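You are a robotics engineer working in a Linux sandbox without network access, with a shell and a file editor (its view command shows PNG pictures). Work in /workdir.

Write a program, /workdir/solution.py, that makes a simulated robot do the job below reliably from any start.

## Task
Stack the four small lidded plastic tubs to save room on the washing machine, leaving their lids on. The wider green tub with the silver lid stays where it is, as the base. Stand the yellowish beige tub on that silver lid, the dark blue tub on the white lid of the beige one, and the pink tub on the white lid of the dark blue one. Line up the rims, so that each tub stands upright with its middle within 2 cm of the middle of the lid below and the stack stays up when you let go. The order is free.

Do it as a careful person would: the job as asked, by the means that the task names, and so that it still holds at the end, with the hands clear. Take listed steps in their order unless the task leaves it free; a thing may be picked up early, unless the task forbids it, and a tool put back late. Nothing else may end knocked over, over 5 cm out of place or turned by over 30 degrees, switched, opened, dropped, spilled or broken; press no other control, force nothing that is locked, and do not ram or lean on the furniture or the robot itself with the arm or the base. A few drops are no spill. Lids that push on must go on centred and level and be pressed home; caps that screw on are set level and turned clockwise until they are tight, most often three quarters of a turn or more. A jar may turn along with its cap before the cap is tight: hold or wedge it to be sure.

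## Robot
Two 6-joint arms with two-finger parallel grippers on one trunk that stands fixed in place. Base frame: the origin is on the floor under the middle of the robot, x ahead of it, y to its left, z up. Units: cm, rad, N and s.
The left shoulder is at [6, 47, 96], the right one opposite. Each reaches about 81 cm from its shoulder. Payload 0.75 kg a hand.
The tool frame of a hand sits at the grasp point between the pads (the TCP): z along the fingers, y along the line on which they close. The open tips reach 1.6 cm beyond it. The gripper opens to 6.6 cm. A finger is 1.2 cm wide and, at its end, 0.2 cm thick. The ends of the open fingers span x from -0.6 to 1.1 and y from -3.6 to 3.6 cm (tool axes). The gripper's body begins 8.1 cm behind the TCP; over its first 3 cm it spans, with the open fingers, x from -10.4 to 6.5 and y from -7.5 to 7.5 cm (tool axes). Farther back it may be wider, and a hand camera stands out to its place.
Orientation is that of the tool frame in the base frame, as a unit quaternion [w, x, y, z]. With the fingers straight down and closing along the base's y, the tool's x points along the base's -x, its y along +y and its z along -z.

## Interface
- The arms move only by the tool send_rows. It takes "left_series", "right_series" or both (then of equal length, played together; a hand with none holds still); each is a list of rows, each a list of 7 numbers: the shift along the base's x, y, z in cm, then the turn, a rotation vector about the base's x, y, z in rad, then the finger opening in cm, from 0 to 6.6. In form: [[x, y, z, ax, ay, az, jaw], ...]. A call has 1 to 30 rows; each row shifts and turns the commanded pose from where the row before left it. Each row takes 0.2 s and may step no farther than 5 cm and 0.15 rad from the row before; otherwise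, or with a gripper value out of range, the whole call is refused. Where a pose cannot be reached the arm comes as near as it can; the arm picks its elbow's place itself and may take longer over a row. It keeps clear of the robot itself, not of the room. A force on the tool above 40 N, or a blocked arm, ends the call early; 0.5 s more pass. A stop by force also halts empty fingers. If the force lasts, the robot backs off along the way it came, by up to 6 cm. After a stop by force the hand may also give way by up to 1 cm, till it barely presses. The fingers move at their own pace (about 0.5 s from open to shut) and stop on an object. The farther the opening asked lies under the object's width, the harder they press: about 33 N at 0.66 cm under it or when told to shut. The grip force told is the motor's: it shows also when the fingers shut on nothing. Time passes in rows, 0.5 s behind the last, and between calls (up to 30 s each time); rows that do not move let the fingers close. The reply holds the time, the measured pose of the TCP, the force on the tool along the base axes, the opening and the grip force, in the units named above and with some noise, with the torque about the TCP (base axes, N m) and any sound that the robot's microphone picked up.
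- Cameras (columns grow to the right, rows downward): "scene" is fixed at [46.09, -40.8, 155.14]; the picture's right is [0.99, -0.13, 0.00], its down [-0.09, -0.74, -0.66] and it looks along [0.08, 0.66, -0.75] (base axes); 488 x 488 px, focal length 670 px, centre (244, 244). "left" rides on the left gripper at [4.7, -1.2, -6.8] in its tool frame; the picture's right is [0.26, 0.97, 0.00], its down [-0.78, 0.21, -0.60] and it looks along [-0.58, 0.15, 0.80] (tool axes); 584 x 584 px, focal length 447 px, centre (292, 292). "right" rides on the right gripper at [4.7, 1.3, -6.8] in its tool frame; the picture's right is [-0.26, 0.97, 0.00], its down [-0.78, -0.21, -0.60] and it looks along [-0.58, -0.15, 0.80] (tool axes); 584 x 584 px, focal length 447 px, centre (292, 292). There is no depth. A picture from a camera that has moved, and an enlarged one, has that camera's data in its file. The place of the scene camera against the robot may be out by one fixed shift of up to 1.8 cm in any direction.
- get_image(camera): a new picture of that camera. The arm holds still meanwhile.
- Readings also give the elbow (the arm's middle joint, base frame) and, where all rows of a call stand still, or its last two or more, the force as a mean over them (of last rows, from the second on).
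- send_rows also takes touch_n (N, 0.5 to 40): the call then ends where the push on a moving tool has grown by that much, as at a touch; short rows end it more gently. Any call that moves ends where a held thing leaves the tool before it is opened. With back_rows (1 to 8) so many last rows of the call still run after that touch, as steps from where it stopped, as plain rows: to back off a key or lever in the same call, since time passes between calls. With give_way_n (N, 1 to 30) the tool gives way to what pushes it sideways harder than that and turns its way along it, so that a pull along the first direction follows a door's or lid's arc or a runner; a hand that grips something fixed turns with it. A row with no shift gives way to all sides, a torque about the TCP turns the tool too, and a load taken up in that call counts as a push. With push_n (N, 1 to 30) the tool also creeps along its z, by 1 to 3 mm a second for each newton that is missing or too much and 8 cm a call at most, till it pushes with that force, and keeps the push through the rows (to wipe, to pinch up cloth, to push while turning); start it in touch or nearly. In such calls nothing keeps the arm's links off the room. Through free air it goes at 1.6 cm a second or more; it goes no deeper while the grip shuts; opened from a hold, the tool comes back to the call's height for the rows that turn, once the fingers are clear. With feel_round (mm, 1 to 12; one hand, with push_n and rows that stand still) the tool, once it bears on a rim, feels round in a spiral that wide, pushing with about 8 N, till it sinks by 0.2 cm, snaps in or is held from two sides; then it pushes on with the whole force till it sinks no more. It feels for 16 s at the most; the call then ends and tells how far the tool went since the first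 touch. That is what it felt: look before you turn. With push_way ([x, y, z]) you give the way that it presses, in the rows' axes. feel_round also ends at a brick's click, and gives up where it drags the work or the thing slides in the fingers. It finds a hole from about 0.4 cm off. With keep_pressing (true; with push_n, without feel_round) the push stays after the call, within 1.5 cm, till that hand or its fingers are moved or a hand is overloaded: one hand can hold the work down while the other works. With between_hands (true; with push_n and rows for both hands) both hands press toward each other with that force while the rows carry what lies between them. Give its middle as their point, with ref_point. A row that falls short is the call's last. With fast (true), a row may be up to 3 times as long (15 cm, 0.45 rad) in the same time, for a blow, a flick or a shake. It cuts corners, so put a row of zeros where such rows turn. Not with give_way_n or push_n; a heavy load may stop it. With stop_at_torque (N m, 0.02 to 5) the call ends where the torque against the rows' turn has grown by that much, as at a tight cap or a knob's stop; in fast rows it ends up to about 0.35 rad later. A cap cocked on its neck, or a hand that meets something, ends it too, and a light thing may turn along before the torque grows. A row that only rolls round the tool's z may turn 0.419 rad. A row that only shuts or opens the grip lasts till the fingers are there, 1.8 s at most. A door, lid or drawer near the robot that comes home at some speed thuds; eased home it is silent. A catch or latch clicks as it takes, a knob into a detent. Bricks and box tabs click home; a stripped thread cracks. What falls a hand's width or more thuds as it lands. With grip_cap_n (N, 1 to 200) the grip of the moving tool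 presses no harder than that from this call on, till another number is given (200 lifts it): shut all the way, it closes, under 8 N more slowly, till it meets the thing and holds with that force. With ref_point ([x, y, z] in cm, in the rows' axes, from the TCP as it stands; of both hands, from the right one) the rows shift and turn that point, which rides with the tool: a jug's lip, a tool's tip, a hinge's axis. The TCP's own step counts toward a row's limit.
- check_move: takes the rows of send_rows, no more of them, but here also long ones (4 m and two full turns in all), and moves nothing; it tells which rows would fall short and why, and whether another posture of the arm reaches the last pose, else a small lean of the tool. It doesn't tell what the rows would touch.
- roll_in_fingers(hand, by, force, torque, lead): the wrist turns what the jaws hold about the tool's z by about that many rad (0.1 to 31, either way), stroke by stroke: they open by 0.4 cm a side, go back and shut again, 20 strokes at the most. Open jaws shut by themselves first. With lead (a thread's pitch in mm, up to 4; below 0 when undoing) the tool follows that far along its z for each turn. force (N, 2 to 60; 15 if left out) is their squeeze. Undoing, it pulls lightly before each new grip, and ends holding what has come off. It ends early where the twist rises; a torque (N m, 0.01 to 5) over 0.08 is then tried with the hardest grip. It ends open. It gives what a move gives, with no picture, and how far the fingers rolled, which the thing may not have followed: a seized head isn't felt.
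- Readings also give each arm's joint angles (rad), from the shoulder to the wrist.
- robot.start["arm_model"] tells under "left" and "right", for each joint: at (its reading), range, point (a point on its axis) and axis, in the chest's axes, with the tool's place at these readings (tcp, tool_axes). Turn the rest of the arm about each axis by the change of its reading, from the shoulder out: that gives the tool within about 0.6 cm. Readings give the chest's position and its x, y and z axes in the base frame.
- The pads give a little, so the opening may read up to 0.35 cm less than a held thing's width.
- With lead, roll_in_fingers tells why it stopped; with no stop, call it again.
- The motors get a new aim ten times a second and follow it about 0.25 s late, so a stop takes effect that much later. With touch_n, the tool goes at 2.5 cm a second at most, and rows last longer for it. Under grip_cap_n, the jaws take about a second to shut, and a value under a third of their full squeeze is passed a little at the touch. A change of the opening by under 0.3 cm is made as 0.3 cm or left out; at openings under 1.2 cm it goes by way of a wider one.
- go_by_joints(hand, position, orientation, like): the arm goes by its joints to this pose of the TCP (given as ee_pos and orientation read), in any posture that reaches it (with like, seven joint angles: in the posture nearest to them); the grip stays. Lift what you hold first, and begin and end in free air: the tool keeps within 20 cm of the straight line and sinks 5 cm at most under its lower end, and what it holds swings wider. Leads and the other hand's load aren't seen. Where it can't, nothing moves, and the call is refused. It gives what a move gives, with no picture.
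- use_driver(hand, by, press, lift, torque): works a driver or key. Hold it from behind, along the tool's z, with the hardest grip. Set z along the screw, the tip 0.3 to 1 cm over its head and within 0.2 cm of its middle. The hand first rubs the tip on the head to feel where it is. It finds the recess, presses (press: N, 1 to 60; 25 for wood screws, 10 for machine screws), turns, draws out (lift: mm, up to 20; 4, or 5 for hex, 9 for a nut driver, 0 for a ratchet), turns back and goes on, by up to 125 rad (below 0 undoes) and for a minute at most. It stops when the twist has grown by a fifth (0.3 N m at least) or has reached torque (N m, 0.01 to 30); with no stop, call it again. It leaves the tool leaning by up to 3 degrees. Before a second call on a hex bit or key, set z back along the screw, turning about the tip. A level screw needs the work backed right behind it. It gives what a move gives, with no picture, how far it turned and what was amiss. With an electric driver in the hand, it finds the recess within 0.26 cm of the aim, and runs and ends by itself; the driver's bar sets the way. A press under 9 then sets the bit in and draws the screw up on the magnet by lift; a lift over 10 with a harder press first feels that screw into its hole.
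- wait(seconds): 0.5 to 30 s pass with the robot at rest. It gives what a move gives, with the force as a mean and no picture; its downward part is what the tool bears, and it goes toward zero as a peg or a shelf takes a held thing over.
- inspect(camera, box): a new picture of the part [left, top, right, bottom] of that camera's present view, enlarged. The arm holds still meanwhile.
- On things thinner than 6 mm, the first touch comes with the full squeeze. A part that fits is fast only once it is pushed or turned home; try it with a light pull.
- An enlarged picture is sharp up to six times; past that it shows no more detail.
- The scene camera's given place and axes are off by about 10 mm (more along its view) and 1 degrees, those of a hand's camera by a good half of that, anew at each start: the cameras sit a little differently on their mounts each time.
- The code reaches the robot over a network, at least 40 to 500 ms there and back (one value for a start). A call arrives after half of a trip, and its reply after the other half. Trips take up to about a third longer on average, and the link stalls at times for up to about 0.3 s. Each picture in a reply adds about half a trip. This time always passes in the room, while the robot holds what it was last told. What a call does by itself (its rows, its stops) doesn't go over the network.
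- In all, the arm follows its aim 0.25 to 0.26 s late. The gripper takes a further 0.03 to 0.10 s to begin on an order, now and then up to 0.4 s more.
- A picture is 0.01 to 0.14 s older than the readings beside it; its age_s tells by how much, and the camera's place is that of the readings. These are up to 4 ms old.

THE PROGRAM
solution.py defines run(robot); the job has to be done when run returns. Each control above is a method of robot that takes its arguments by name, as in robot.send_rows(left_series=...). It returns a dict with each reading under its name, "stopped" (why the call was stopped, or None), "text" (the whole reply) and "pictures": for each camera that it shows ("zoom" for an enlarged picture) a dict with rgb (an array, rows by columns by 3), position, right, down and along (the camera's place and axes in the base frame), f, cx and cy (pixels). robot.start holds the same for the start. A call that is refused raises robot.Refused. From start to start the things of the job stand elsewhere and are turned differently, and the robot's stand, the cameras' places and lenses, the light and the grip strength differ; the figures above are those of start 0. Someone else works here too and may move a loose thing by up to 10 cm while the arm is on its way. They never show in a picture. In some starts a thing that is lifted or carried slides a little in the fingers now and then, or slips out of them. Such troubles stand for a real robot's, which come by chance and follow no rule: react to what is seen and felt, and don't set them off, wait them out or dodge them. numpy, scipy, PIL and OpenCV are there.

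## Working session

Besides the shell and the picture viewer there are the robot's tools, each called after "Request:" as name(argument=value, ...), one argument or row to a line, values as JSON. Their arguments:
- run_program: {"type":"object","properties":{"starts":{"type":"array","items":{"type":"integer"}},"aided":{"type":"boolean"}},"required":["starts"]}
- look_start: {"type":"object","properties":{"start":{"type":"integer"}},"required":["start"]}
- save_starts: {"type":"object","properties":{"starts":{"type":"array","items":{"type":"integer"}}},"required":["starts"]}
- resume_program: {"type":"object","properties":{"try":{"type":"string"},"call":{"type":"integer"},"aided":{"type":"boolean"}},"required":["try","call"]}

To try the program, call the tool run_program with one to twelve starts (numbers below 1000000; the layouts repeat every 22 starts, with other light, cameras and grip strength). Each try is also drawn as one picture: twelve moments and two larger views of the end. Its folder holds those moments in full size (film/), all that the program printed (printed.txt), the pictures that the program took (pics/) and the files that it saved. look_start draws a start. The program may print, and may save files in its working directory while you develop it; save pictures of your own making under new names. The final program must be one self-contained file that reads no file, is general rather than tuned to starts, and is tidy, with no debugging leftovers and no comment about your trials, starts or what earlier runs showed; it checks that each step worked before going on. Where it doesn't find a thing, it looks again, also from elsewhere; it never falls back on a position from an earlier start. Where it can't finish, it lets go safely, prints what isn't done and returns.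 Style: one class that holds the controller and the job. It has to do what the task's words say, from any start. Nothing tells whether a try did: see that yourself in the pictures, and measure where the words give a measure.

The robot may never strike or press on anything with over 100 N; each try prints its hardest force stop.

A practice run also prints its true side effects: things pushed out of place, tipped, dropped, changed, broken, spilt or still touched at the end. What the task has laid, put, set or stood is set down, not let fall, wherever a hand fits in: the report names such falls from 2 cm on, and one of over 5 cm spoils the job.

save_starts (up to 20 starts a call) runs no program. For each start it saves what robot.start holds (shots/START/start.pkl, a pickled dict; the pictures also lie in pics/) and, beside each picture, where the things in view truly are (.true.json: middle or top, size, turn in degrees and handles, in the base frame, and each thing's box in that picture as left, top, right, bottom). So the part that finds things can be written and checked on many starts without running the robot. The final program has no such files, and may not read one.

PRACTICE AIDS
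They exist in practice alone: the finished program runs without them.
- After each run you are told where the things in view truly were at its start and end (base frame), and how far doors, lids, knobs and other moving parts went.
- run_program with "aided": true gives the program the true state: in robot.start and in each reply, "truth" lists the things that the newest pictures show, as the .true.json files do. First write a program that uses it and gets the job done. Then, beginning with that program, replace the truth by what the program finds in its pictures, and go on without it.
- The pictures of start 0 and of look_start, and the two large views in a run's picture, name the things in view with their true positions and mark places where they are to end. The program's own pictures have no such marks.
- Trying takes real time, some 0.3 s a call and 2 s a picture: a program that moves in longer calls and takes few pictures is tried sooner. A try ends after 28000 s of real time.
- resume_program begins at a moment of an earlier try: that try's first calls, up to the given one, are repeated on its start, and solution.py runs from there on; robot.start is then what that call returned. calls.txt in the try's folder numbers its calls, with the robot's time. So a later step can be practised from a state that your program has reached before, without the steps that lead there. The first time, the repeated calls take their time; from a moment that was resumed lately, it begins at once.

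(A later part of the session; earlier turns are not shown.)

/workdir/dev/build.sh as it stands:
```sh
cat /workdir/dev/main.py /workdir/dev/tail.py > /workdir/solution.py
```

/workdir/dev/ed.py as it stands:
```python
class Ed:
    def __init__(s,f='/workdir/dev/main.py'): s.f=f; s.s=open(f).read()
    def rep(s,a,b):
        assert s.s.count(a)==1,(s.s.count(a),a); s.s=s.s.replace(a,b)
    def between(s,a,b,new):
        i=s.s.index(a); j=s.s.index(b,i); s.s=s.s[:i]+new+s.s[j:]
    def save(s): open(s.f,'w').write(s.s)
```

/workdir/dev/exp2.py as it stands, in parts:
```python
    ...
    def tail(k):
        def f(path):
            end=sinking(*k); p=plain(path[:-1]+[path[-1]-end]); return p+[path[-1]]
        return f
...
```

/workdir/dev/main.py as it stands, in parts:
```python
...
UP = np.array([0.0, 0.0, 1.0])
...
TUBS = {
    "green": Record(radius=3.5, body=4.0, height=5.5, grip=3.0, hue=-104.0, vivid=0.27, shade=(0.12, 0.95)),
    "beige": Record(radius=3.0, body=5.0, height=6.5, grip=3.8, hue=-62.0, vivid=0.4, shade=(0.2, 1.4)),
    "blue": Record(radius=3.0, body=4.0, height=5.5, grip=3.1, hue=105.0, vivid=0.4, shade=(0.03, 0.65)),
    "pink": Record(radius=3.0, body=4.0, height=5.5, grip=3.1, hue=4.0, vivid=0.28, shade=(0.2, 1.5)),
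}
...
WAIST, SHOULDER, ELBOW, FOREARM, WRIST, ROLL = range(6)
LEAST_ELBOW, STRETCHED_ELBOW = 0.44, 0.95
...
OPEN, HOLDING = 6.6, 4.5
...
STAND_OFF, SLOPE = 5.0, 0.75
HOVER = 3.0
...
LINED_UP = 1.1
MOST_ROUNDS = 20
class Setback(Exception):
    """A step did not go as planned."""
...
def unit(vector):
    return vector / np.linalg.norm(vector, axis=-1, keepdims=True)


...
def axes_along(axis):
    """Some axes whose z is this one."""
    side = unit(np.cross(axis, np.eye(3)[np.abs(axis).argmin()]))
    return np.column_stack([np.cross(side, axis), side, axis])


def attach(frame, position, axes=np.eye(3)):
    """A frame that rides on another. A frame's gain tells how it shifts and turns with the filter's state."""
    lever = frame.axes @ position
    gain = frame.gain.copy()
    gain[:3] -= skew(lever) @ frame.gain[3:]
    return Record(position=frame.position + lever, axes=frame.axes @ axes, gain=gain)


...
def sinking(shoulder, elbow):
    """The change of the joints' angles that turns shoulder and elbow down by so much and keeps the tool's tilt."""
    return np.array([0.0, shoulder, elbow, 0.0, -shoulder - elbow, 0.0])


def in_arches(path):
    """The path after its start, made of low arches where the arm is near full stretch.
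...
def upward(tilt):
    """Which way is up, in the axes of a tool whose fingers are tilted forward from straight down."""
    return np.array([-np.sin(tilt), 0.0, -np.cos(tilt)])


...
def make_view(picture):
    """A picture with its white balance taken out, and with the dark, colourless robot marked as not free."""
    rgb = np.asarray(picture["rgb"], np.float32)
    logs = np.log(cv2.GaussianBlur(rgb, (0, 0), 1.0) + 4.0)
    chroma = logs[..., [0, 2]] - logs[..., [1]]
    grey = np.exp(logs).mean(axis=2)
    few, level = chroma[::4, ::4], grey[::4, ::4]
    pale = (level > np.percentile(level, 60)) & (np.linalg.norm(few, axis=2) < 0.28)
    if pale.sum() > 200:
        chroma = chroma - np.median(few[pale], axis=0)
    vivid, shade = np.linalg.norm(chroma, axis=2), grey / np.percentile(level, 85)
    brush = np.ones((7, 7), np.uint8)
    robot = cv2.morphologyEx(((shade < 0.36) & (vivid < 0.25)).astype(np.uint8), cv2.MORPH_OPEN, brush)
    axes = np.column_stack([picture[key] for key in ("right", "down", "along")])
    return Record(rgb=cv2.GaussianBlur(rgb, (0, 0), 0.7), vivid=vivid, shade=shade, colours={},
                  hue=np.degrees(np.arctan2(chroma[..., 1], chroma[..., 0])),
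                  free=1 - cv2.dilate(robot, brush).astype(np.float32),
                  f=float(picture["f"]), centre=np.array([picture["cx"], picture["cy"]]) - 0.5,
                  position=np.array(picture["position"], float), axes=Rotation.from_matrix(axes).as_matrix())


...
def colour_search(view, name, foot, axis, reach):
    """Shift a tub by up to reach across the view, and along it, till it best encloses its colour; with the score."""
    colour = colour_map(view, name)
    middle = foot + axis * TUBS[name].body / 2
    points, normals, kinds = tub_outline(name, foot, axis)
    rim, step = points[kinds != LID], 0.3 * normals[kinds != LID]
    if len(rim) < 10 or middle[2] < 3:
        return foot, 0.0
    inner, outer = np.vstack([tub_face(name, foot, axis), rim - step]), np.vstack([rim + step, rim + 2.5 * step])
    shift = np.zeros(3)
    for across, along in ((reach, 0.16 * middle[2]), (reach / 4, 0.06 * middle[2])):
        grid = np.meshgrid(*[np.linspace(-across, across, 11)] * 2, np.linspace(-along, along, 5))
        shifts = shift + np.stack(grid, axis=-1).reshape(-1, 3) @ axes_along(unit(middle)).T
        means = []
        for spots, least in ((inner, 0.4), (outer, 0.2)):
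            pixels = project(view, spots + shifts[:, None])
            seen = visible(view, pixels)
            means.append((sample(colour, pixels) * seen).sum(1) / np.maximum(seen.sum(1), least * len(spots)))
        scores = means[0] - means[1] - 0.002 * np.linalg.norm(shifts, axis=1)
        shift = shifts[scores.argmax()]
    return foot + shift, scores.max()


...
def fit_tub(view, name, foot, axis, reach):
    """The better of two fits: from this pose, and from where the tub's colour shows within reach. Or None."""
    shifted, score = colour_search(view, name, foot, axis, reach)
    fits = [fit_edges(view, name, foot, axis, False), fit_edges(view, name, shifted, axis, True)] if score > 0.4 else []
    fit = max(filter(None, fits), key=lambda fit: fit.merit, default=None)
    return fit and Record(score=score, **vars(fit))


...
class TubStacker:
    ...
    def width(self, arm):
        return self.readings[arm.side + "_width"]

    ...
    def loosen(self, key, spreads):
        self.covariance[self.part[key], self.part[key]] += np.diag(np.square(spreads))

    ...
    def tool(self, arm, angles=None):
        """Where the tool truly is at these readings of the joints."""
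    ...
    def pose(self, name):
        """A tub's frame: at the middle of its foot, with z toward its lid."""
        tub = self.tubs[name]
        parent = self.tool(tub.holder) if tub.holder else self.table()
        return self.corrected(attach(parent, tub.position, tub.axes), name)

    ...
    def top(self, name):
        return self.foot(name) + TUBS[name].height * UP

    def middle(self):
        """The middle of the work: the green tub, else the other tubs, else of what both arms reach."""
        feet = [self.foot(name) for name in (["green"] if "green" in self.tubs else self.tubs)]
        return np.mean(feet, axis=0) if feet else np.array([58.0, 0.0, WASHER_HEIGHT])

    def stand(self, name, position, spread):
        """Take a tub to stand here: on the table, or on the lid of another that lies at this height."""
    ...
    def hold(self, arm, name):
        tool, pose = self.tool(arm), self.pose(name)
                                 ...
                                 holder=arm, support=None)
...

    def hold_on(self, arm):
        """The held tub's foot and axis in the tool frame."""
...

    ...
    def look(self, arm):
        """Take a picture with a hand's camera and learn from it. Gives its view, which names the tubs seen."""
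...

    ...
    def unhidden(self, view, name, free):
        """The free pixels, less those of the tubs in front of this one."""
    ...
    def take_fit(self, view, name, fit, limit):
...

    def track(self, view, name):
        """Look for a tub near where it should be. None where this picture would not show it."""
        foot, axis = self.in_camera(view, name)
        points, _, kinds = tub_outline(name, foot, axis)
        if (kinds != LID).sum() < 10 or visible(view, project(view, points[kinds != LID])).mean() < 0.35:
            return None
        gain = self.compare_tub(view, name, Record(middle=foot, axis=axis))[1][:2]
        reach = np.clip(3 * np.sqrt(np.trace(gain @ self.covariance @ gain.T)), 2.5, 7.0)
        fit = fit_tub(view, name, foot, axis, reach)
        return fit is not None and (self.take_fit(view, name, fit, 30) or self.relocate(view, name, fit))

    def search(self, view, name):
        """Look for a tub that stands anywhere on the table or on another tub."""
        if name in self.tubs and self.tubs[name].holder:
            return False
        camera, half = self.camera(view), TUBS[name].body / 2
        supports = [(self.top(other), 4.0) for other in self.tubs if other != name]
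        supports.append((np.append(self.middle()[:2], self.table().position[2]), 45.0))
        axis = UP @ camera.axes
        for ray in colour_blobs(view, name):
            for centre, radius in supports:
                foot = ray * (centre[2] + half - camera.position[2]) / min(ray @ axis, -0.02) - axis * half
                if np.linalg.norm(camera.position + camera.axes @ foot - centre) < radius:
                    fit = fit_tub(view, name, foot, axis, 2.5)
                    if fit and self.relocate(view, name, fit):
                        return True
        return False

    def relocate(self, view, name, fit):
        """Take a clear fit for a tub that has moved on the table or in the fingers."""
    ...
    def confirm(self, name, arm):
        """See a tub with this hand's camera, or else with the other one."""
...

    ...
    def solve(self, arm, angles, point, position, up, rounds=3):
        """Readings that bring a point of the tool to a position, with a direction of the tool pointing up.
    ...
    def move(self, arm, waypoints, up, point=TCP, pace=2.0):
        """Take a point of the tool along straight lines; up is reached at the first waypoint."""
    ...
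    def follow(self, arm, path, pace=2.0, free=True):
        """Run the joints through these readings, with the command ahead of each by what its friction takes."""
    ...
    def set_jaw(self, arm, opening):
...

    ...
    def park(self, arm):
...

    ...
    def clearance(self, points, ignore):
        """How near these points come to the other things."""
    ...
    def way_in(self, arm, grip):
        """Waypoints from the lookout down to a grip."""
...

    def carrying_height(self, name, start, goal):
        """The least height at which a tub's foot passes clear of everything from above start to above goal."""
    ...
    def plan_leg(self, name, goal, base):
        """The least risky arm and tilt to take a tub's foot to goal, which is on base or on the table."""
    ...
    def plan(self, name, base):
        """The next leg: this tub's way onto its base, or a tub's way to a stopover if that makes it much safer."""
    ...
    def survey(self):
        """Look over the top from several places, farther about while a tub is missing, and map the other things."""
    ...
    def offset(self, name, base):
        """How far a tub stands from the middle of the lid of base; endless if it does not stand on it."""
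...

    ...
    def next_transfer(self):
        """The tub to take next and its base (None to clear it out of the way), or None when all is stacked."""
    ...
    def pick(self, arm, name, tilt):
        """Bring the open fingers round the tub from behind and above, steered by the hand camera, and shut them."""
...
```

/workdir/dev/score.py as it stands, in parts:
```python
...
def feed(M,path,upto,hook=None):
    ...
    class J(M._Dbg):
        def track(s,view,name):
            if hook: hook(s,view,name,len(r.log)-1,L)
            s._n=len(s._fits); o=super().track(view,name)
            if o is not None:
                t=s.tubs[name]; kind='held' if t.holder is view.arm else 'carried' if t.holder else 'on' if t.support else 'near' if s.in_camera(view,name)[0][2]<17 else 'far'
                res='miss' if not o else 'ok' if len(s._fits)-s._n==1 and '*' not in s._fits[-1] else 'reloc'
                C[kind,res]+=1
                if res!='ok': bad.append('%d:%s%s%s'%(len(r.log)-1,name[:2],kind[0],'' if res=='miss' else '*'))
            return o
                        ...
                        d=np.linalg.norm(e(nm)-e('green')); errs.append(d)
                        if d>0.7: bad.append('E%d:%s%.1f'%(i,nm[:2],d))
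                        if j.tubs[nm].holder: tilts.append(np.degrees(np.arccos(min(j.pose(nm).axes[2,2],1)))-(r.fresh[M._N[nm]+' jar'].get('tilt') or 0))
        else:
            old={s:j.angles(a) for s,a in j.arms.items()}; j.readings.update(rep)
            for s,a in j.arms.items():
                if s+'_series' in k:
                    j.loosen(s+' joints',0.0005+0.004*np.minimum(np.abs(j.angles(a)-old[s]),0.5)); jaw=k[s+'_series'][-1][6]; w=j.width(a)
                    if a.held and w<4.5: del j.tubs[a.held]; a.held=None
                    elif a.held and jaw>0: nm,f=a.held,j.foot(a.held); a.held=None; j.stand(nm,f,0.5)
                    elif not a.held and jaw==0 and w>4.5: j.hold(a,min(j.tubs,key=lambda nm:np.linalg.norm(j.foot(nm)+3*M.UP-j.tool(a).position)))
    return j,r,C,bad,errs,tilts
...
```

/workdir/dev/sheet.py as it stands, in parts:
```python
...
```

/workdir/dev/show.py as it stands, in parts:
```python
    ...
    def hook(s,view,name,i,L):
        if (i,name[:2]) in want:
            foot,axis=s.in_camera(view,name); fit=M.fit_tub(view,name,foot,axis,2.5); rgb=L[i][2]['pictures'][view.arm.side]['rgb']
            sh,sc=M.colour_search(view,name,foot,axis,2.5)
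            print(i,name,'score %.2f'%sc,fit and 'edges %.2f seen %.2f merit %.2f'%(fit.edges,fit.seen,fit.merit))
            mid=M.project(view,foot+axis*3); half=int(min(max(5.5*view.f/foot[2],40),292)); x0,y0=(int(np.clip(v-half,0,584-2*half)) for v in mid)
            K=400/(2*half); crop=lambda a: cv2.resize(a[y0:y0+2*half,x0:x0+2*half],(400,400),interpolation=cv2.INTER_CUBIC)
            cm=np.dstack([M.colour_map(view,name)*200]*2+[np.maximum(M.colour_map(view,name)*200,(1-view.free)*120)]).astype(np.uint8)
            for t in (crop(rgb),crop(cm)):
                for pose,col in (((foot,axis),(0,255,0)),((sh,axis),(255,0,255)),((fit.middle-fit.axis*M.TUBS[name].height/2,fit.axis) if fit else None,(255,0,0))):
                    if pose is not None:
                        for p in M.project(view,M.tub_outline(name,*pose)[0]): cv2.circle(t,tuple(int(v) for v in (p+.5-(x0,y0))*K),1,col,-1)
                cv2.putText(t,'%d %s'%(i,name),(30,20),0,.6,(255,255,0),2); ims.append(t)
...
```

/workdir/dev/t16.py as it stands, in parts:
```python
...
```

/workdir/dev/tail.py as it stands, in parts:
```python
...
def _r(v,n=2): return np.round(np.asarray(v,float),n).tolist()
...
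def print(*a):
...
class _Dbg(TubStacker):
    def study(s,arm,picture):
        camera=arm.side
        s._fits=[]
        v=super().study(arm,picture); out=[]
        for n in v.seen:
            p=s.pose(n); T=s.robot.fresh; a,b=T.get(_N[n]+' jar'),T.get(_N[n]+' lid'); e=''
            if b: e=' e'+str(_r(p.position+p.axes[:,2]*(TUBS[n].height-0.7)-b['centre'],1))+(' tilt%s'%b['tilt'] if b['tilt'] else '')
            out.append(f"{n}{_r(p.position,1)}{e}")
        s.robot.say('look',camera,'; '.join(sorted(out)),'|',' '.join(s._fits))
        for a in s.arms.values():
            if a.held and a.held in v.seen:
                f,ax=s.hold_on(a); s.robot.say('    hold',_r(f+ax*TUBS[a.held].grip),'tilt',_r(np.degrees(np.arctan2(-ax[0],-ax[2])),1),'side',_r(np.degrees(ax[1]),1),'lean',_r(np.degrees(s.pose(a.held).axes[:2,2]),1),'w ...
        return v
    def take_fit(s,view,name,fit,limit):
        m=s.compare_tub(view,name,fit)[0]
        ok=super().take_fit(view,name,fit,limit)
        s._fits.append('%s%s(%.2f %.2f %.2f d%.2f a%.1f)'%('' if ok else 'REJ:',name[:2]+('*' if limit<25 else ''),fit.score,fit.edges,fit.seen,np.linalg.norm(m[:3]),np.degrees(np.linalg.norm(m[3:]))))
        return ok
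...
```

```bash
cd /workdir/dev && export OMP_NUM_THREADS=1 OPENBLAS_NUM_THREADS=1; cat > e.py <<'E'
from ed import Ed
e=Ed()
e.rep("LEAST_ELBOW, STRETCHED_ELBOW = 0.44, 0.95","LEAST_ELBOW, STRETCHED_ELBOW = 0.55, 0.95")
e.rep("        self.tubs = {}\n","        self.tubs = {}\n        self.lost = set(TUBS)\n")
e.between("        free = view.free\n        for name in TUBS:","        return view\n\n    def measure_mount",'''        free = view.free
        for name in TUBS:
            view.free = self.unhidden(view, name, free)
            tracked = self.track(view, name) if name in self.tubs else None
            view.free = free
            if tracked or ((tracked is False or name in self.lost) and self.search(view, name)):
                view.seen.add(name)
        self.lost -= view.seen
''')
e.rep('''        return fit is not None and (self.take_fit(view, name, fit, 30) or self.relocate(view, name, fit))
''','''        if fit and (self.take_fit(view, name, fit, 30) or self.relocate(view, name, fit)):
            return True
        if colour_search(view, name, foot, axis, 0.8)[1] < 0.4:
            self.lost.add(name)
        return False
''')
e.between("    def confirm(self, name, arm):","    def map_room","")
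e.rep('''        command[FOREARM] = 0
        pose''','''        command[ELBOW], command[FOREARM] = max(command[ELBOW], LEAST_ELBOW - 0.1), 0
        pose''')
e.rep('''        The forearm is never rolled, so the hand always points away from its shoulder."""''','''        The forearm is never rolled, so the hand always points away from its shoulder. At full stretch the direction
        gives way first."""''')
e.rep('''                misfit = misfit - rows @ bend
                rows[:, ELBOW] = 0
''','''                weights = np.array([1, 1, 1, 0.15, 0.15, 1])
                misfit, rows = weights * (misfit - rows @ bend), weights[:, None] * rows
                rows[:, ELBOW] = 0
''')
e.rep('''> 2.0:
                raise Setback(f"the {arm.side} arm is held up''','''> 2.0:
                arm.command = None
                raise Setback(f"the {arm.side} arm is held up''')
e.rep('''arm.command = self.angles(arm) if "now the measured one" in reply["stopped"] else None''','''arm.command = None''')
e.rep("best = Record(risk=risk, name=name, arm=arm, tilt=tilt, goal=goal, base=base)","best = Record(risk=risk, name=name, arm=arm, tilt=tilt, goal=goal, base=base, leeway=1 if base else 2)")
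e.rep("onward = self.plan_leg(name, self.top(base), base).risk + 0.5","onward = self.plan_leg(name, self.top(base), base).risk + (1.5 if support else 0.5)")
e.rep('''            missing = set(TUBS).difference(*(view.seen for view in views))
            if not missing:''','''            missing = self.lost | set(TUBS).difference(*(view.seen for view in views))
            if not missing:''')
e.between("    def offset(self, name, base):","    def uppermost",'''    def offset(self, name, base):
        """How far a tub stands from the middle of the lid of base; endless if it does not stand on it."""
        on_base = not self.lost & {name, base} and self.tubs[name].support == base
        return np.linalg.norm((self.foot(name) - self.foot(base))[:2]) if on_base else np.inf

''')
e.between("    def pick(self, arm, name, tilt):","def run(robot):",'''    def pick(self, leg):
        """Bring the open fingers round the tub from behind and above, steered by the hand camera, and shut them."""
        arm, name, up, lift = leg.arm, leg.name, upward(leg.tilt), TUBS[leg.name].grip * UP
        planned = {other: self.foot(other) for other in self.tubs}

        def aim(back):
            for other, foot in planned.items():
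                if other in self.lost or np.linalg.norm(self.foot(other) - foot) > 1.5:
                    raise Setback(f"the {other} tub is not where it was")
            return self.foot(name) + lift + back * (SLOPE * UP - unit(np.cross(self.tool(arm).axes[:, 1], UP)))

        self.move(arm, [self.way_in(arm, planned[name] + lift)[1]], up)
        self.look(self.other(arm))
        self.look(arm)
        for back, sideways, along in ((STAND_OFF, 0.4, 1.0), (3.0, 0.12, 0.6), (0.0, 0.2, 0.4)):
            for _ in range(3):
                self.move(arm, [aim(back)], up, pace=0.7)
                self.loosen(name, [0.15, 0.15, 0, 0, 0, 0])
                seen = any(name in self.look(viewer).seen for viewer in (arm, self.other(arm)))
                miss = aim(back) - self.tool(arm).position
                if seen and abs(miss @ self.tool(arm).axes[:, 1]) < sideways and np.linalg.norm(miss) < along:
                    break
            if not seen or np.linalg.norm(miss) > 2 * along:
                raise Setback(f"the fingers do not get round the {name} tub")
        arm.origin = Record(name=name, arm=arm, goal=self.foot(name), base=self.tubs[name].support, leeway=3)
        self.set_jaw(arm, 0.0)
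        self.hold(arm, name)

    def see_held(self, arm):
        """Feel that the tub is still in the fingers, and see how it sits there. False if it is not seen."""
        if self.width(arm) < HOLDING:
            raise Setback(f"the {arm.held} tub is not in the fingers")
        self.loosen(arm.held, [0.1, 0.1, 0.1, 0.015, 0.015, 0])
        return arm.held in self.look(arm).seen

    def check_hold(self, arm):
        seen = self.see_held(arm)
        foot, axis = self.hold_on(arm)
        if not seen or np.linalg.norm(foot + axis * TUBS[arm.held].grip) > MOST_SLIDE:
            raise Setback(f"the {arm.held} tub has slid in the fingers")

    def bring(self, arm, waypoints, pace):
        """Take the held tub's foot along the waypoints, upright."""
        foot, axis = self.hold_on(arm)
        self.move(arm, waypoints, axis, foot, pace)

    def lift(self, leg):
        """Raise the gripped tub straight up, and see that it comes along."""
        self.check_hold(leg.arm)
        start = self.foot(leg.name)
        for height, pace in ((start[2] + 2, 0.7), (self.carrying_height(leg.name, start, leg.goal), 1.2)):
            self.bring(leg.arm, [np.append(start[:2], height)], pace)
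            self.check_hold(leg.arm)

    def landing(self, leg):
        """Where the held tub is to stand, how it and the joints go for each cm that it sinks onto that place, and
        by how much it has to lean to get there."""
        arm, goal = leg.arm, self.top(leg.base) if leg.base else leg.goal
        foot, axis = self.hold_on(arm)
        frame = attach(self.tool(arm, self.solve(arm, self.angles(arm), foot, goal + HOVER * UP, axis, 12)), foot)
        lean = np.linalg.norm((frame.axes @ axis)[:2])
        if lean > 0.13 * leg.leeway:
            raise Setback(f"the place for the {leg.name} tub is out of reach")
        way = frame.gain[:3, self.part[arm.side + " joints"]] @ sinking(1, 1)
        return Record(goal=goal, way=way / -way[2], step=sinking(1, 1) / -way[2], lean=lean)

    def carry(self, leg):
        """Take the held tub across and down to just over its place."""
        landing, start = self.landing(leg), self.foot(leg.name)
        hover = landing.goal - HOVER * landing.way
        height = self.carrying_height(leg.name, start, landing.goal)
        waypoints = [np.append(start[:2], height)] * bool(height > start[2] + 0.8) + [np.append(hover[:2], height)]
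        self.bring(leg.arm, waypoints + [hover] * bool(height > hover[2] + 1.0), 1.6)

    def set_down(self, leg):
        """Line the held tub up under the other hand's camera, lower it till it is seen or felt to stand, let go."""
        arm, name, stalls = leg.arm, leg.name, 0
        for attempt in range(16):
            seen = self.see_held(arm)
            self.look(self.other(arm))
            if leg is not arm.origin and (not seen or leg.base in self.lost):
                raise Setback(f"the {name} tub or its place is lost from sight")
            landing, tolerance = self.landing(leg), leg.leeway * (1 + attempt / 5)
            height = self.foot(name)[2] - landing.goal[2]
            miss = np.linalg.norm(self.foot(name) + height * landing.way - landing.goal)
            lean = np.linalg.norm(self.pose(name).axes[:2, 2]) - landing.lean
            if miss > 3.0:
                self.carry(leg)
            elif seen and (miss > min(0.35 * tolerance, 1.2) or lean > 0.05 * tolerance):
                self.bring(arm, [landing.goal - HOVER * landing.way], 1.0)
                stalls = 0
            elif (seen and height < (0.7 if stalls else 0.15)) or (stalls > 1 and leg is arm.origin):
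                return self.let_go(arm)
            elif stalls > 2:
                break
            else:
                depth = max(height - 1.0 if height > 1.8 else height + 0.3, 0.8) if seen else 1.0
                level = self.tool(arm).position[2]
                self.follow(arm, [self.angles(arm) + depth * landing.step], 0.3, free=False)
                stalls = stalls + 1 if level - self.tool(arm).position[2] < 0.45 * depth else 0
        raise Setback(f"the {name} tub does not get down onto its place")

    def let_go(self, arm):
        """Open the fingers and draw them back. The tub stands where it was held, or below if it has slipped out."""
        name, foot, slipped = arm.held, self.foot(arm.held), self.width(arm) < HOLDING
        self.set_jaw(arm, OPEN)
        arm.held = None
        self.stand(name, foot, 3.0 if slipped else 0.5)
        self.back_out(arm)

    def back_out(self, arm):
        """Draw the open fingers up and back from what is between them."""
        angles = self.angles(arm)
        away = angles - sinking(0.13, 0.02) + 0.2 * np.eye(6)[WRIST]
        self.follow(arm, in_arches([angles, away]), 0.8, free=False)

    def transfer(self, name, base):
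        """Do the next leg of what it takes to get this tub onto its base."""
        leg = self.plan(name, base)
        if leg.risk > 12:
            raise Setback(f"there is no safe way to take the {name} tub")
        self.pick(leg)
        self.lift(leg)
        self.carry(leg)
        self.set_down(leg)
        self.detours[name] += (leg.name, leg.base) != (name, base)

    def clear_hands(self):
        """Put back what a hand still holds, and take both hands out of the way, open."""
        for arm in self.arms.values():
            if arm.held and self.width(arm) < HOLDING:
                self.lost.add(arm.held)
                self.let_go(arm)
            elif arm.held:
                if np.linalg.norm(self.foot(arm.held) - arm.origin.goal) > HOVER + 1:
                    self.carry(arm.origin)
                self.set_down(arm.origin)
            elif self.clearance(self.tool(arm).position[None], None) < 2.5:
                self.set_jaw(arm, OPEN)
                self.back_out(arm)
            self.park(arm)

    def take_stock(self):
        """See all the tubs, with the hands out of the way."""
        if self.room:
            self.clear_hands()
        if not self.room or set(TUBS).difference(*(self.look(arm).seen for arm in self.arms.values())) or self.lost:
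            self.survey()

    def give_up(self):
        """Put down what is still held, and say what is not done."""
        for _ in range(3 if self.room else 0):
            try:
                self.clear_hands()
                break
            except (Setback, self.robot.Refused) as setback:
                print(f"Setback: {setback}.")
        for base, name in zip(TUBS, list(TUBS)[1:]):
            if self.offset(name, base) > LINED_UP:
                print(f"Not done: the {name} tub does not stand in the middle of the {base} tub's lid.")

    def run(self):
        for _ in range(MOST_ROUNDS):
            try:
                self.take_stock()
                transfer = self.next_transfer()
                if transfer is None:
                    offsets = (f"{self.offset(name, base):.1f}" for base, name in zip(TUBS, list(TUBS)[1:]))
                    print(f"The tubs are stacked, {', '.join(offsets)} cm off the middles of the lids below.")
                    return
                self.transfer(*transfer)
            except (Setback, self.robot.Refused) as setback:
                print(f"Setback: {setback}.")
        self.give_up()


''')
e.rep("HOVER = 3.0\n","HOVER = 3.0\nMOST_SLIDE = 1.0\n")
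e.save()
E
python e.py; python t16.py; python score.py -v 010_start0:240 010_start6:300; sh build.sh
```

```text
start0 [64.  4.] 1s be>pi r41 r3.1 s4.2/5.9 | be>gr l59 r1.3 s9.6/4.1 | bl>be l59 r2.0 s13.5/2.9 | pi>bl l62 r2.3 s10.8/2.1
start10 [57.  3.] 3s be>pi r29 r1.0 s6.7/7.2 | be>gr l44 r1.0 s9.3/4.6 | bl>be l53 r1.5 s17.3/5.7 | pi>bl l56 r1.6 s13.5/4.7
start11 [62. -7.] 2s be>gr r41 r1.5 s11.7/2.2 | bl>[-12.  13.] l41 r1.0 s4.6/12.2 | bl>be r56 r1.5 s7.1/5.1 | pi>bl r59 r1.8 s20.4/4.2
start14 [52.  2.] 0s be>gr r32 r2.8 s12.5/0.9 | bl>be l47 r1.5 s20.0/7.4 | pi>bl l53 r1.5 s15.6/7.2
start18 [65.  3.] 1s be>pi r35 r3.2 s2.4/4.1 | be>gr l59 r1.6 s8.3/2.6 | bl>be l59 r2.2 s12.0/1.5 | pi>bl l65 r3.0 s10.0/1.4
start29 [63. 13.] 5s pi>[-12.   1.] l41 r1.0 s12.7/16.7 | be>gr l50 r3.8 s2.4/7.5 | bl>be l53 r1.5 s16.6/6.8 | pi>bl l53 r1.5 s19.9/4.9
start6 [66. -6.] 2s be>gr r53 r3.4 s10.9/2.0 | bl>[-12.  13.] l50 r1.0 s4.6/12.4 | bl>be r59 r2.1 s4.4/2.3 | pi>bl r62 r2.6 s17.4/1.5
start7 [63. 13.] 5s pi>[-12.   1.] l41 r1.0 s12.8/16.7 | be>gr l50 r3.9 s2.4/7.5 | bl>be l53 r1.5 s16.6/6.8 | pi>bl l53 r1.5 s20.0/4.9
010_start0 20s far 133/0/1 near 22/0/1 on 49/0/0 held 24/1/5 carried 14/0/9 | err med 0.25 p95 17.61 tilt rms 0.6
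     35:grf 96:blh* 118:grn 164:grc E164:pi18.7 E164:be18.9 171:grc E171:pi17.6 E171:be17.8 172:grc E172:pi17.6 E172:be17.8 179:grc E179:pi20.1 E179:be20.3 180:grh 181:grh 199:grc E199:pi1.0 E199:be1.1 201:grh 204:grh 205:grc E205:pi3.0 E205:be3.0 207:grh 208:grc E208:pi2.9 E208:be2.9 232:grc E232:pi18.5 E232:be18.7 239:grc E239:pi16.7 E239:be16.9
010_start6 26s far 244/0/0 near 16/0/0 on 0/0/0 held 61/1/8 carried 13/0/5 | err med 0.17 p95 0.33 tilt rms 1.8
     35:beh* 37:beh 39:beh 41:beh 43:beh 45:beh 47:beh 50:beh 53:beh 288:grc E288:pi14.5 E288:bl14.4 291:grc E291:pi13.9 E291:bl13.8 294:grc E294:pi13.6 E294:bl13.5 297:grc E297:pi12.3 E297:bl12.2 298:grc E298:pi12.3 E298:bl12.2
```

```bash
cd /workdir/dev && export OMP_NUM_THREADS=1 OPENBLAS_NUM_THREADS=1; cat > e.py <<'E'
from ed import Ed
e=Ed('/workdir/dev/score.py')
e.rep("if a.held and w<4.5: del j.tubs[a.held]; a.held=None","if a.held and w<4.5: nm,f=a.held,j.foot(a.held); a.held=None; j.stand(nm,f,3.0); j.lost.add(nm)")
e.rep("'' if res=='miss' else '*'))","('LOST' if name in s.lost else '') if res=='miss' else '*'))")
e.save()
t=Ed('/workdir/dev/tail.py')
t.rep("'|',' '.join(s._fits))","'|',' '.join(s._fits),'LOST %s'%sorted(s.lost) if s.lost else '')")
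t.rep("out.append(f\"{n}{_r(p.position,1)}{e}\")","out.append(f\"{n}{e}\" if e and n not in s._moved() else f\"{n}{_r(p.position,1)}{e}\")")
t.rep("    def take_fit(","    def _moved(s): return [a.held for a in s.arms.values()]+[n for n in TUBS if any(f.startswith(n[:2]+'*') for f in s._fits)]\n    def take_fit(")
t.save()
E
python e.py; python score.py -v 010_start0 010_start6:700 010_start7 010_start14:500; sh build.sh
```

```text
010_start0 33s far 206/0/1 near 53/0/2 on 72/0/0 held 84/6/1 carried 34/0/2 | err med 0.24 p95 0.35 tilt rms 1.0
     35:grfLOST 96:blh* 118:grn 163:blh* 178:blh 179:blc 180:blh* E180:bl3.0 E181:bl2.2 184:blh* E184:bl3.4 259:grn 342:blh* 348:blh* 349:blc
010_start6 64s far 565/0/10 near 60/0/0 on 92/0/0 held 126/1/14 carried 53/0/0 | err med 0.14 p95 0.22 tilt rms 1.2
     35:beh* 37:behLOST 39:behLOST 41:behLOST 43:behLOST 45:behLOST 47:behLOST 50:behLOST 53:behLOST 414:blfLOST 418:blfLOST 420:blfLOST 470:blh 473:blh 476:blh 479:blh 489:blf 491:blfLOST 528:blfLOST 532:blfLOST 534:blfLOST 593:blh 599:blh 611:blfLOST 627:blfLOST
010_start7 13s far 92/0/1 near 18/0/0 on 32/0/0 held 21/0/0 carried 13/0/0 | err med 0.07 p95 0.13 tilt rms 0.6
     51:blf
010_start14 48s far 287/0/1 near 52/0/7 on 100/0/0 held 150/0/0 carried 78/0/0 | err med 0.12 p95 0.24 tilt rms 0.7
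     29:grn 31:grnLOST 89:pif 128:grn 271:grn 297:grn 335:grn 446:grn
```

```bash
cd /workdir/dev && export OMP_NUM_THREADS=1 OPENBLAS_NUM_THREADS=1; python show.py 010_start0 35:gr / 010_start14 31:gr / 010_start6 418:bl 470:bl 491:bl 593:bl 611:bl 489:bl
```

```text
35 green score 0.33 None
31 green score 0.10 None
418 blue score 0.36 None
470 blue score 0.61 None
489 blue score 0.39 None
491 blue score 0.34 None
593 blue score 0.65 None
611 blue score 0.34 None
```

View /workdir/dev/a.png

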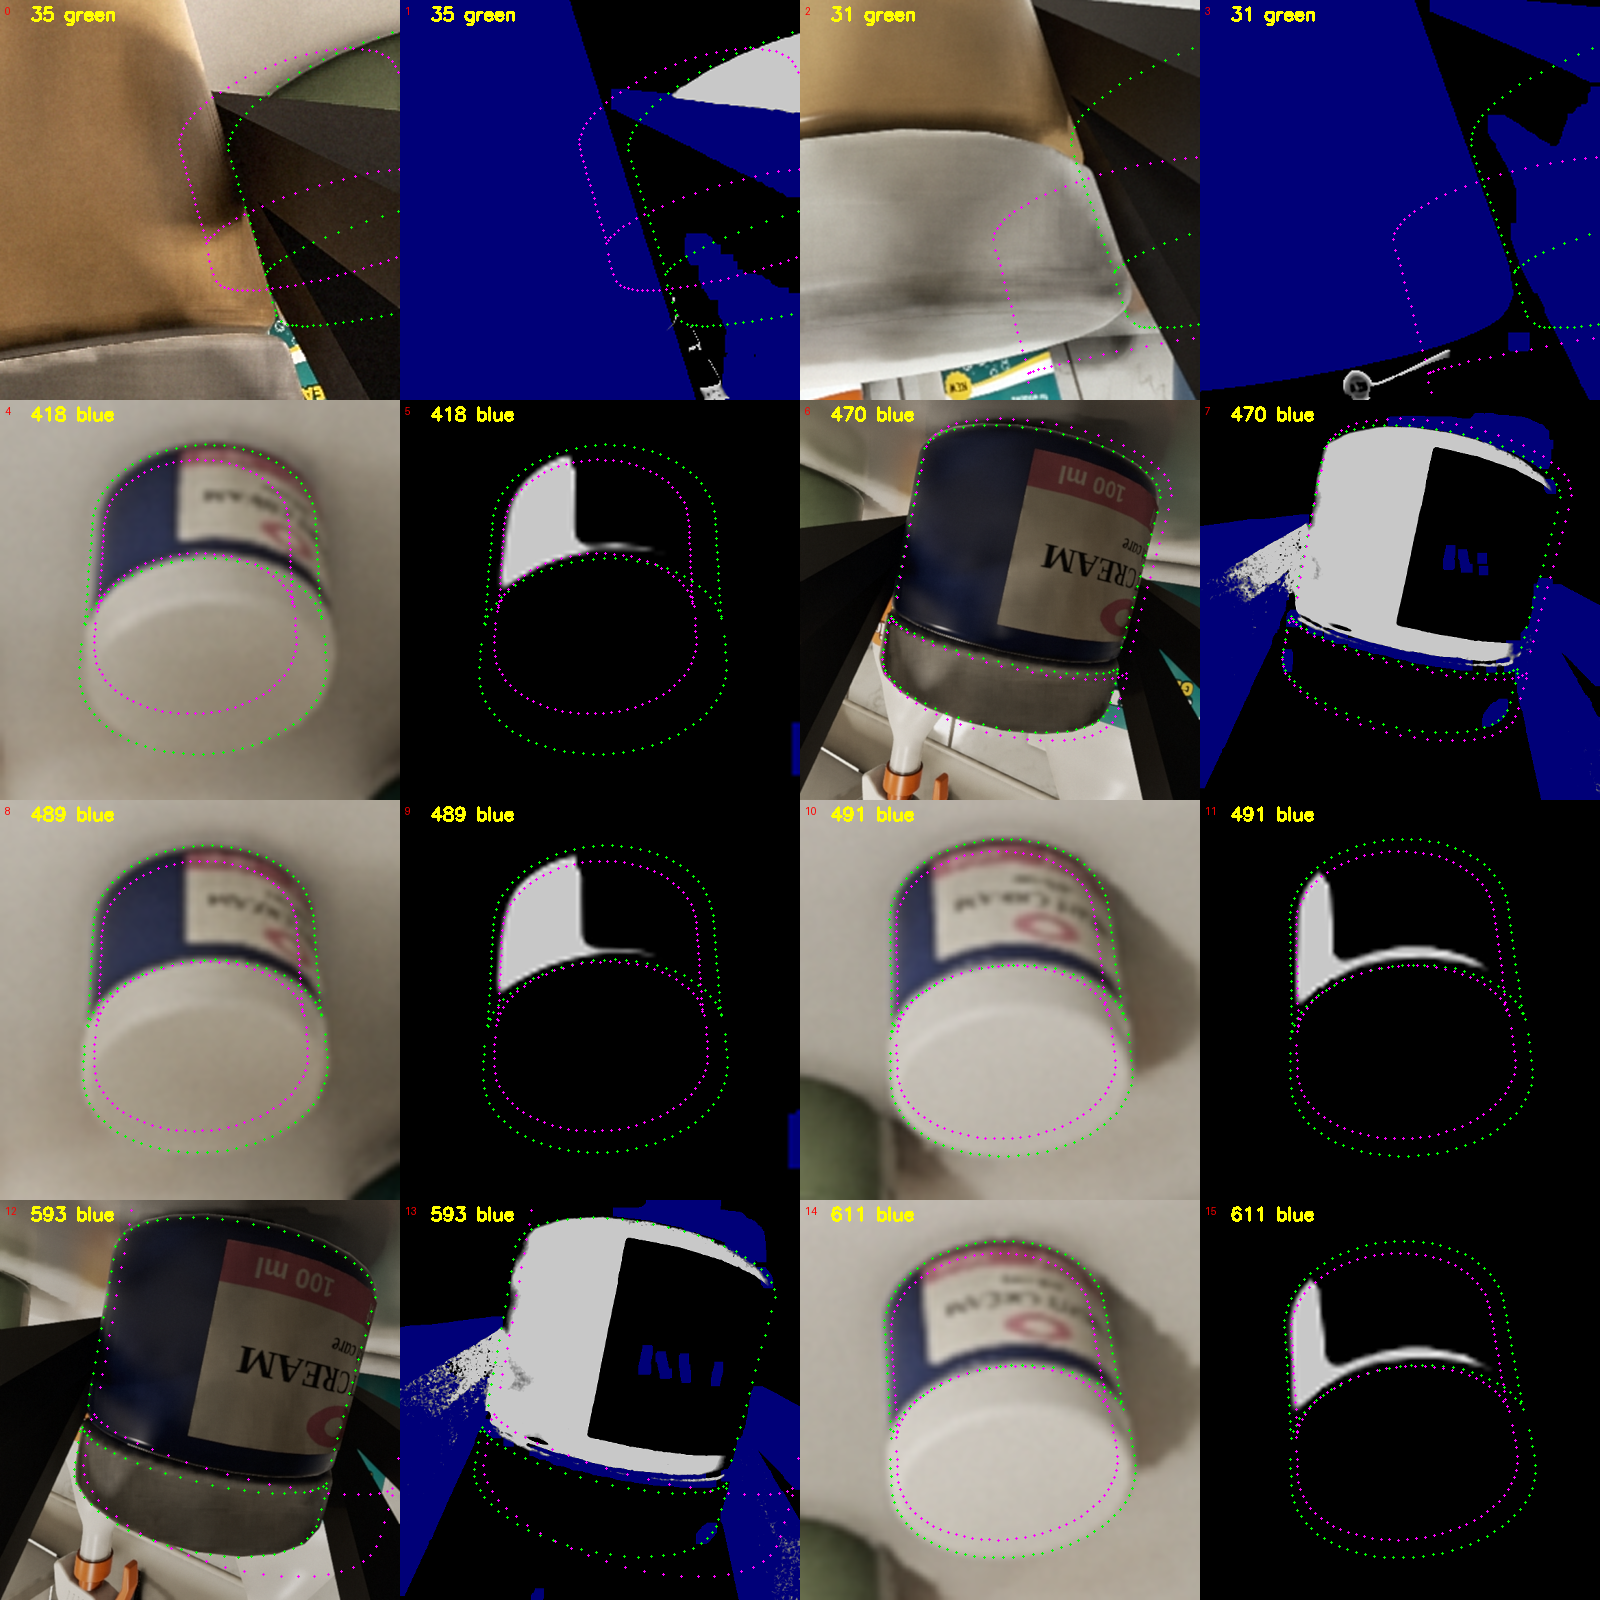

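```bash
cd /workdir/dev && export OMP_NUM_THREADS=1 OPENBLAS_NUM_THREADS=1; cat > e.py <<'E'
from ed import Ed
e=Ed()
e.rep('''    robot = cv2.morphologyEx(((shade < 0.36) & (vivid < 0.25)).astype(np.uint8), cv2.MORPH_OPEN, brush)
''','''    dark = ((shade < 0.36) & (vivid < 0.25)) | ((shade < 0.22) & (chroma[..., 1] < 0))
    robot = cv2.morphologyEx(dark.astype(np.uint8), cv2.MORPH_OPEN, brush)
''')
e.rep('''    """Shift a tub by up to reach across the view, and along it, till it best encloses its colour; with the score."""''',
'''    """Shift a tub, by up to reach across its axis and along it, till it best encloses its colour; with the score."""''')
e.rep('''    for across, along in ((reach, 0.16 * middle[2]), (reach / 4, 0.06 * middle[2])):
        grid = np.meshgrid(*[np.linspace(-across, across, 11)] * 2, np.linspace(-along, along, 5))
        shifts = shift + np.stack(grid, axis=-1).reshape(-1, 3) @ axes_along(unit(middle)).T
''','''    for across, along in (reach, (0.2 * max(reach), 0.4)):
        grid = np.meshgrid(*[np.linspace(-across, across, 11)] * 2, np.linspace(-along, along, 7))
        shifts = shift + np.stack(grid, axis=-1).reshape(-1, 3) @ axes_along(axis).T
''')
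e.rep('''        fit = fit_tub(view, name, foot, axis, reach)
''','''        fit = fit_tub(view, name, foot, axis, (1.5, 2.7) if self.tubs[name].holder else (reach, 0.4 * reach))
''')
e.rep("colour_search(view, name, foot, axis, 0.8)[1]","colour_search(view, name, foot, axis, (0.6, 0.6))[1]")
e.rep("fit_tub(view, name, foot, axis, 2.5)","fit_tub(view, name, foot, axis, (3.5, 1.2))")
e.save()
s=Ed('/workdir/dev/show.py'); s.s=s.s.replace('axis,2.5)','axis,(1.5,2.7) if s.tubs[name].holder else (2.5,1.0))'); s.save()
E
python e.py; python score.py -v 010_start0 010_start6:700 010_start7 010_start14:300; sh build.sh
```

```text
010_start0 51s far 206/0/0 near 52/0/3 on 72/0/0 held 83/7/1 carried 34/0/2 | err med 0.24 p95 0.35 tilt rms 0.9
     96:blh* 104:grn 118:grn 163:blh* 178:blh* E178:bl1.2 179:blc 180:blh* E180:bl2.9 E181:bl2.1 184:blh* E184:bl3.5 259:grn 342:blh 343:blc 344:blh* 348:blh*
010_start6 108s far 563/0/12 near 60/0/0 on 92/0/0 held 125/1/15 carried 50/0/3 | err med 0.13 p95 0.22 tilt rms 1.4
     35:beh* 37:behLOST 39:behLOST 41:behLOST 43:behLOST 45:behLOST 47:behLOST 50:behLOST 53:behLOST 56:behLOST 414:blfLOST 418:blfLOST 420:blfLOST 459:blh 473:blh 476:blh 479:blh 489:blfLOST 491:blfLOST 532:blfLOST 534:blfLOST 593:blh 594:blcLOST 597:blc 599:blh 600:blcLOST 609:blfLOST 611:blfLOST 627:blfLOST 631:grf 651:blf
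010_start7 22s far 91/0/1 near 18/0/0 on 32/0/0 held 21/0/0 carried 13/0/0 | err med 0.06 p95 0.12 tilt rms 0.6
     51:blf
010_start14 48s far 186/0/1 near 29/0/3 on 54/0/0 held 83/0/0 carried 44/0/0 | err med 0.11 p95 0.22 tilt rms 0.7
     89:pif 128:grn 219:grn 297:grn
```

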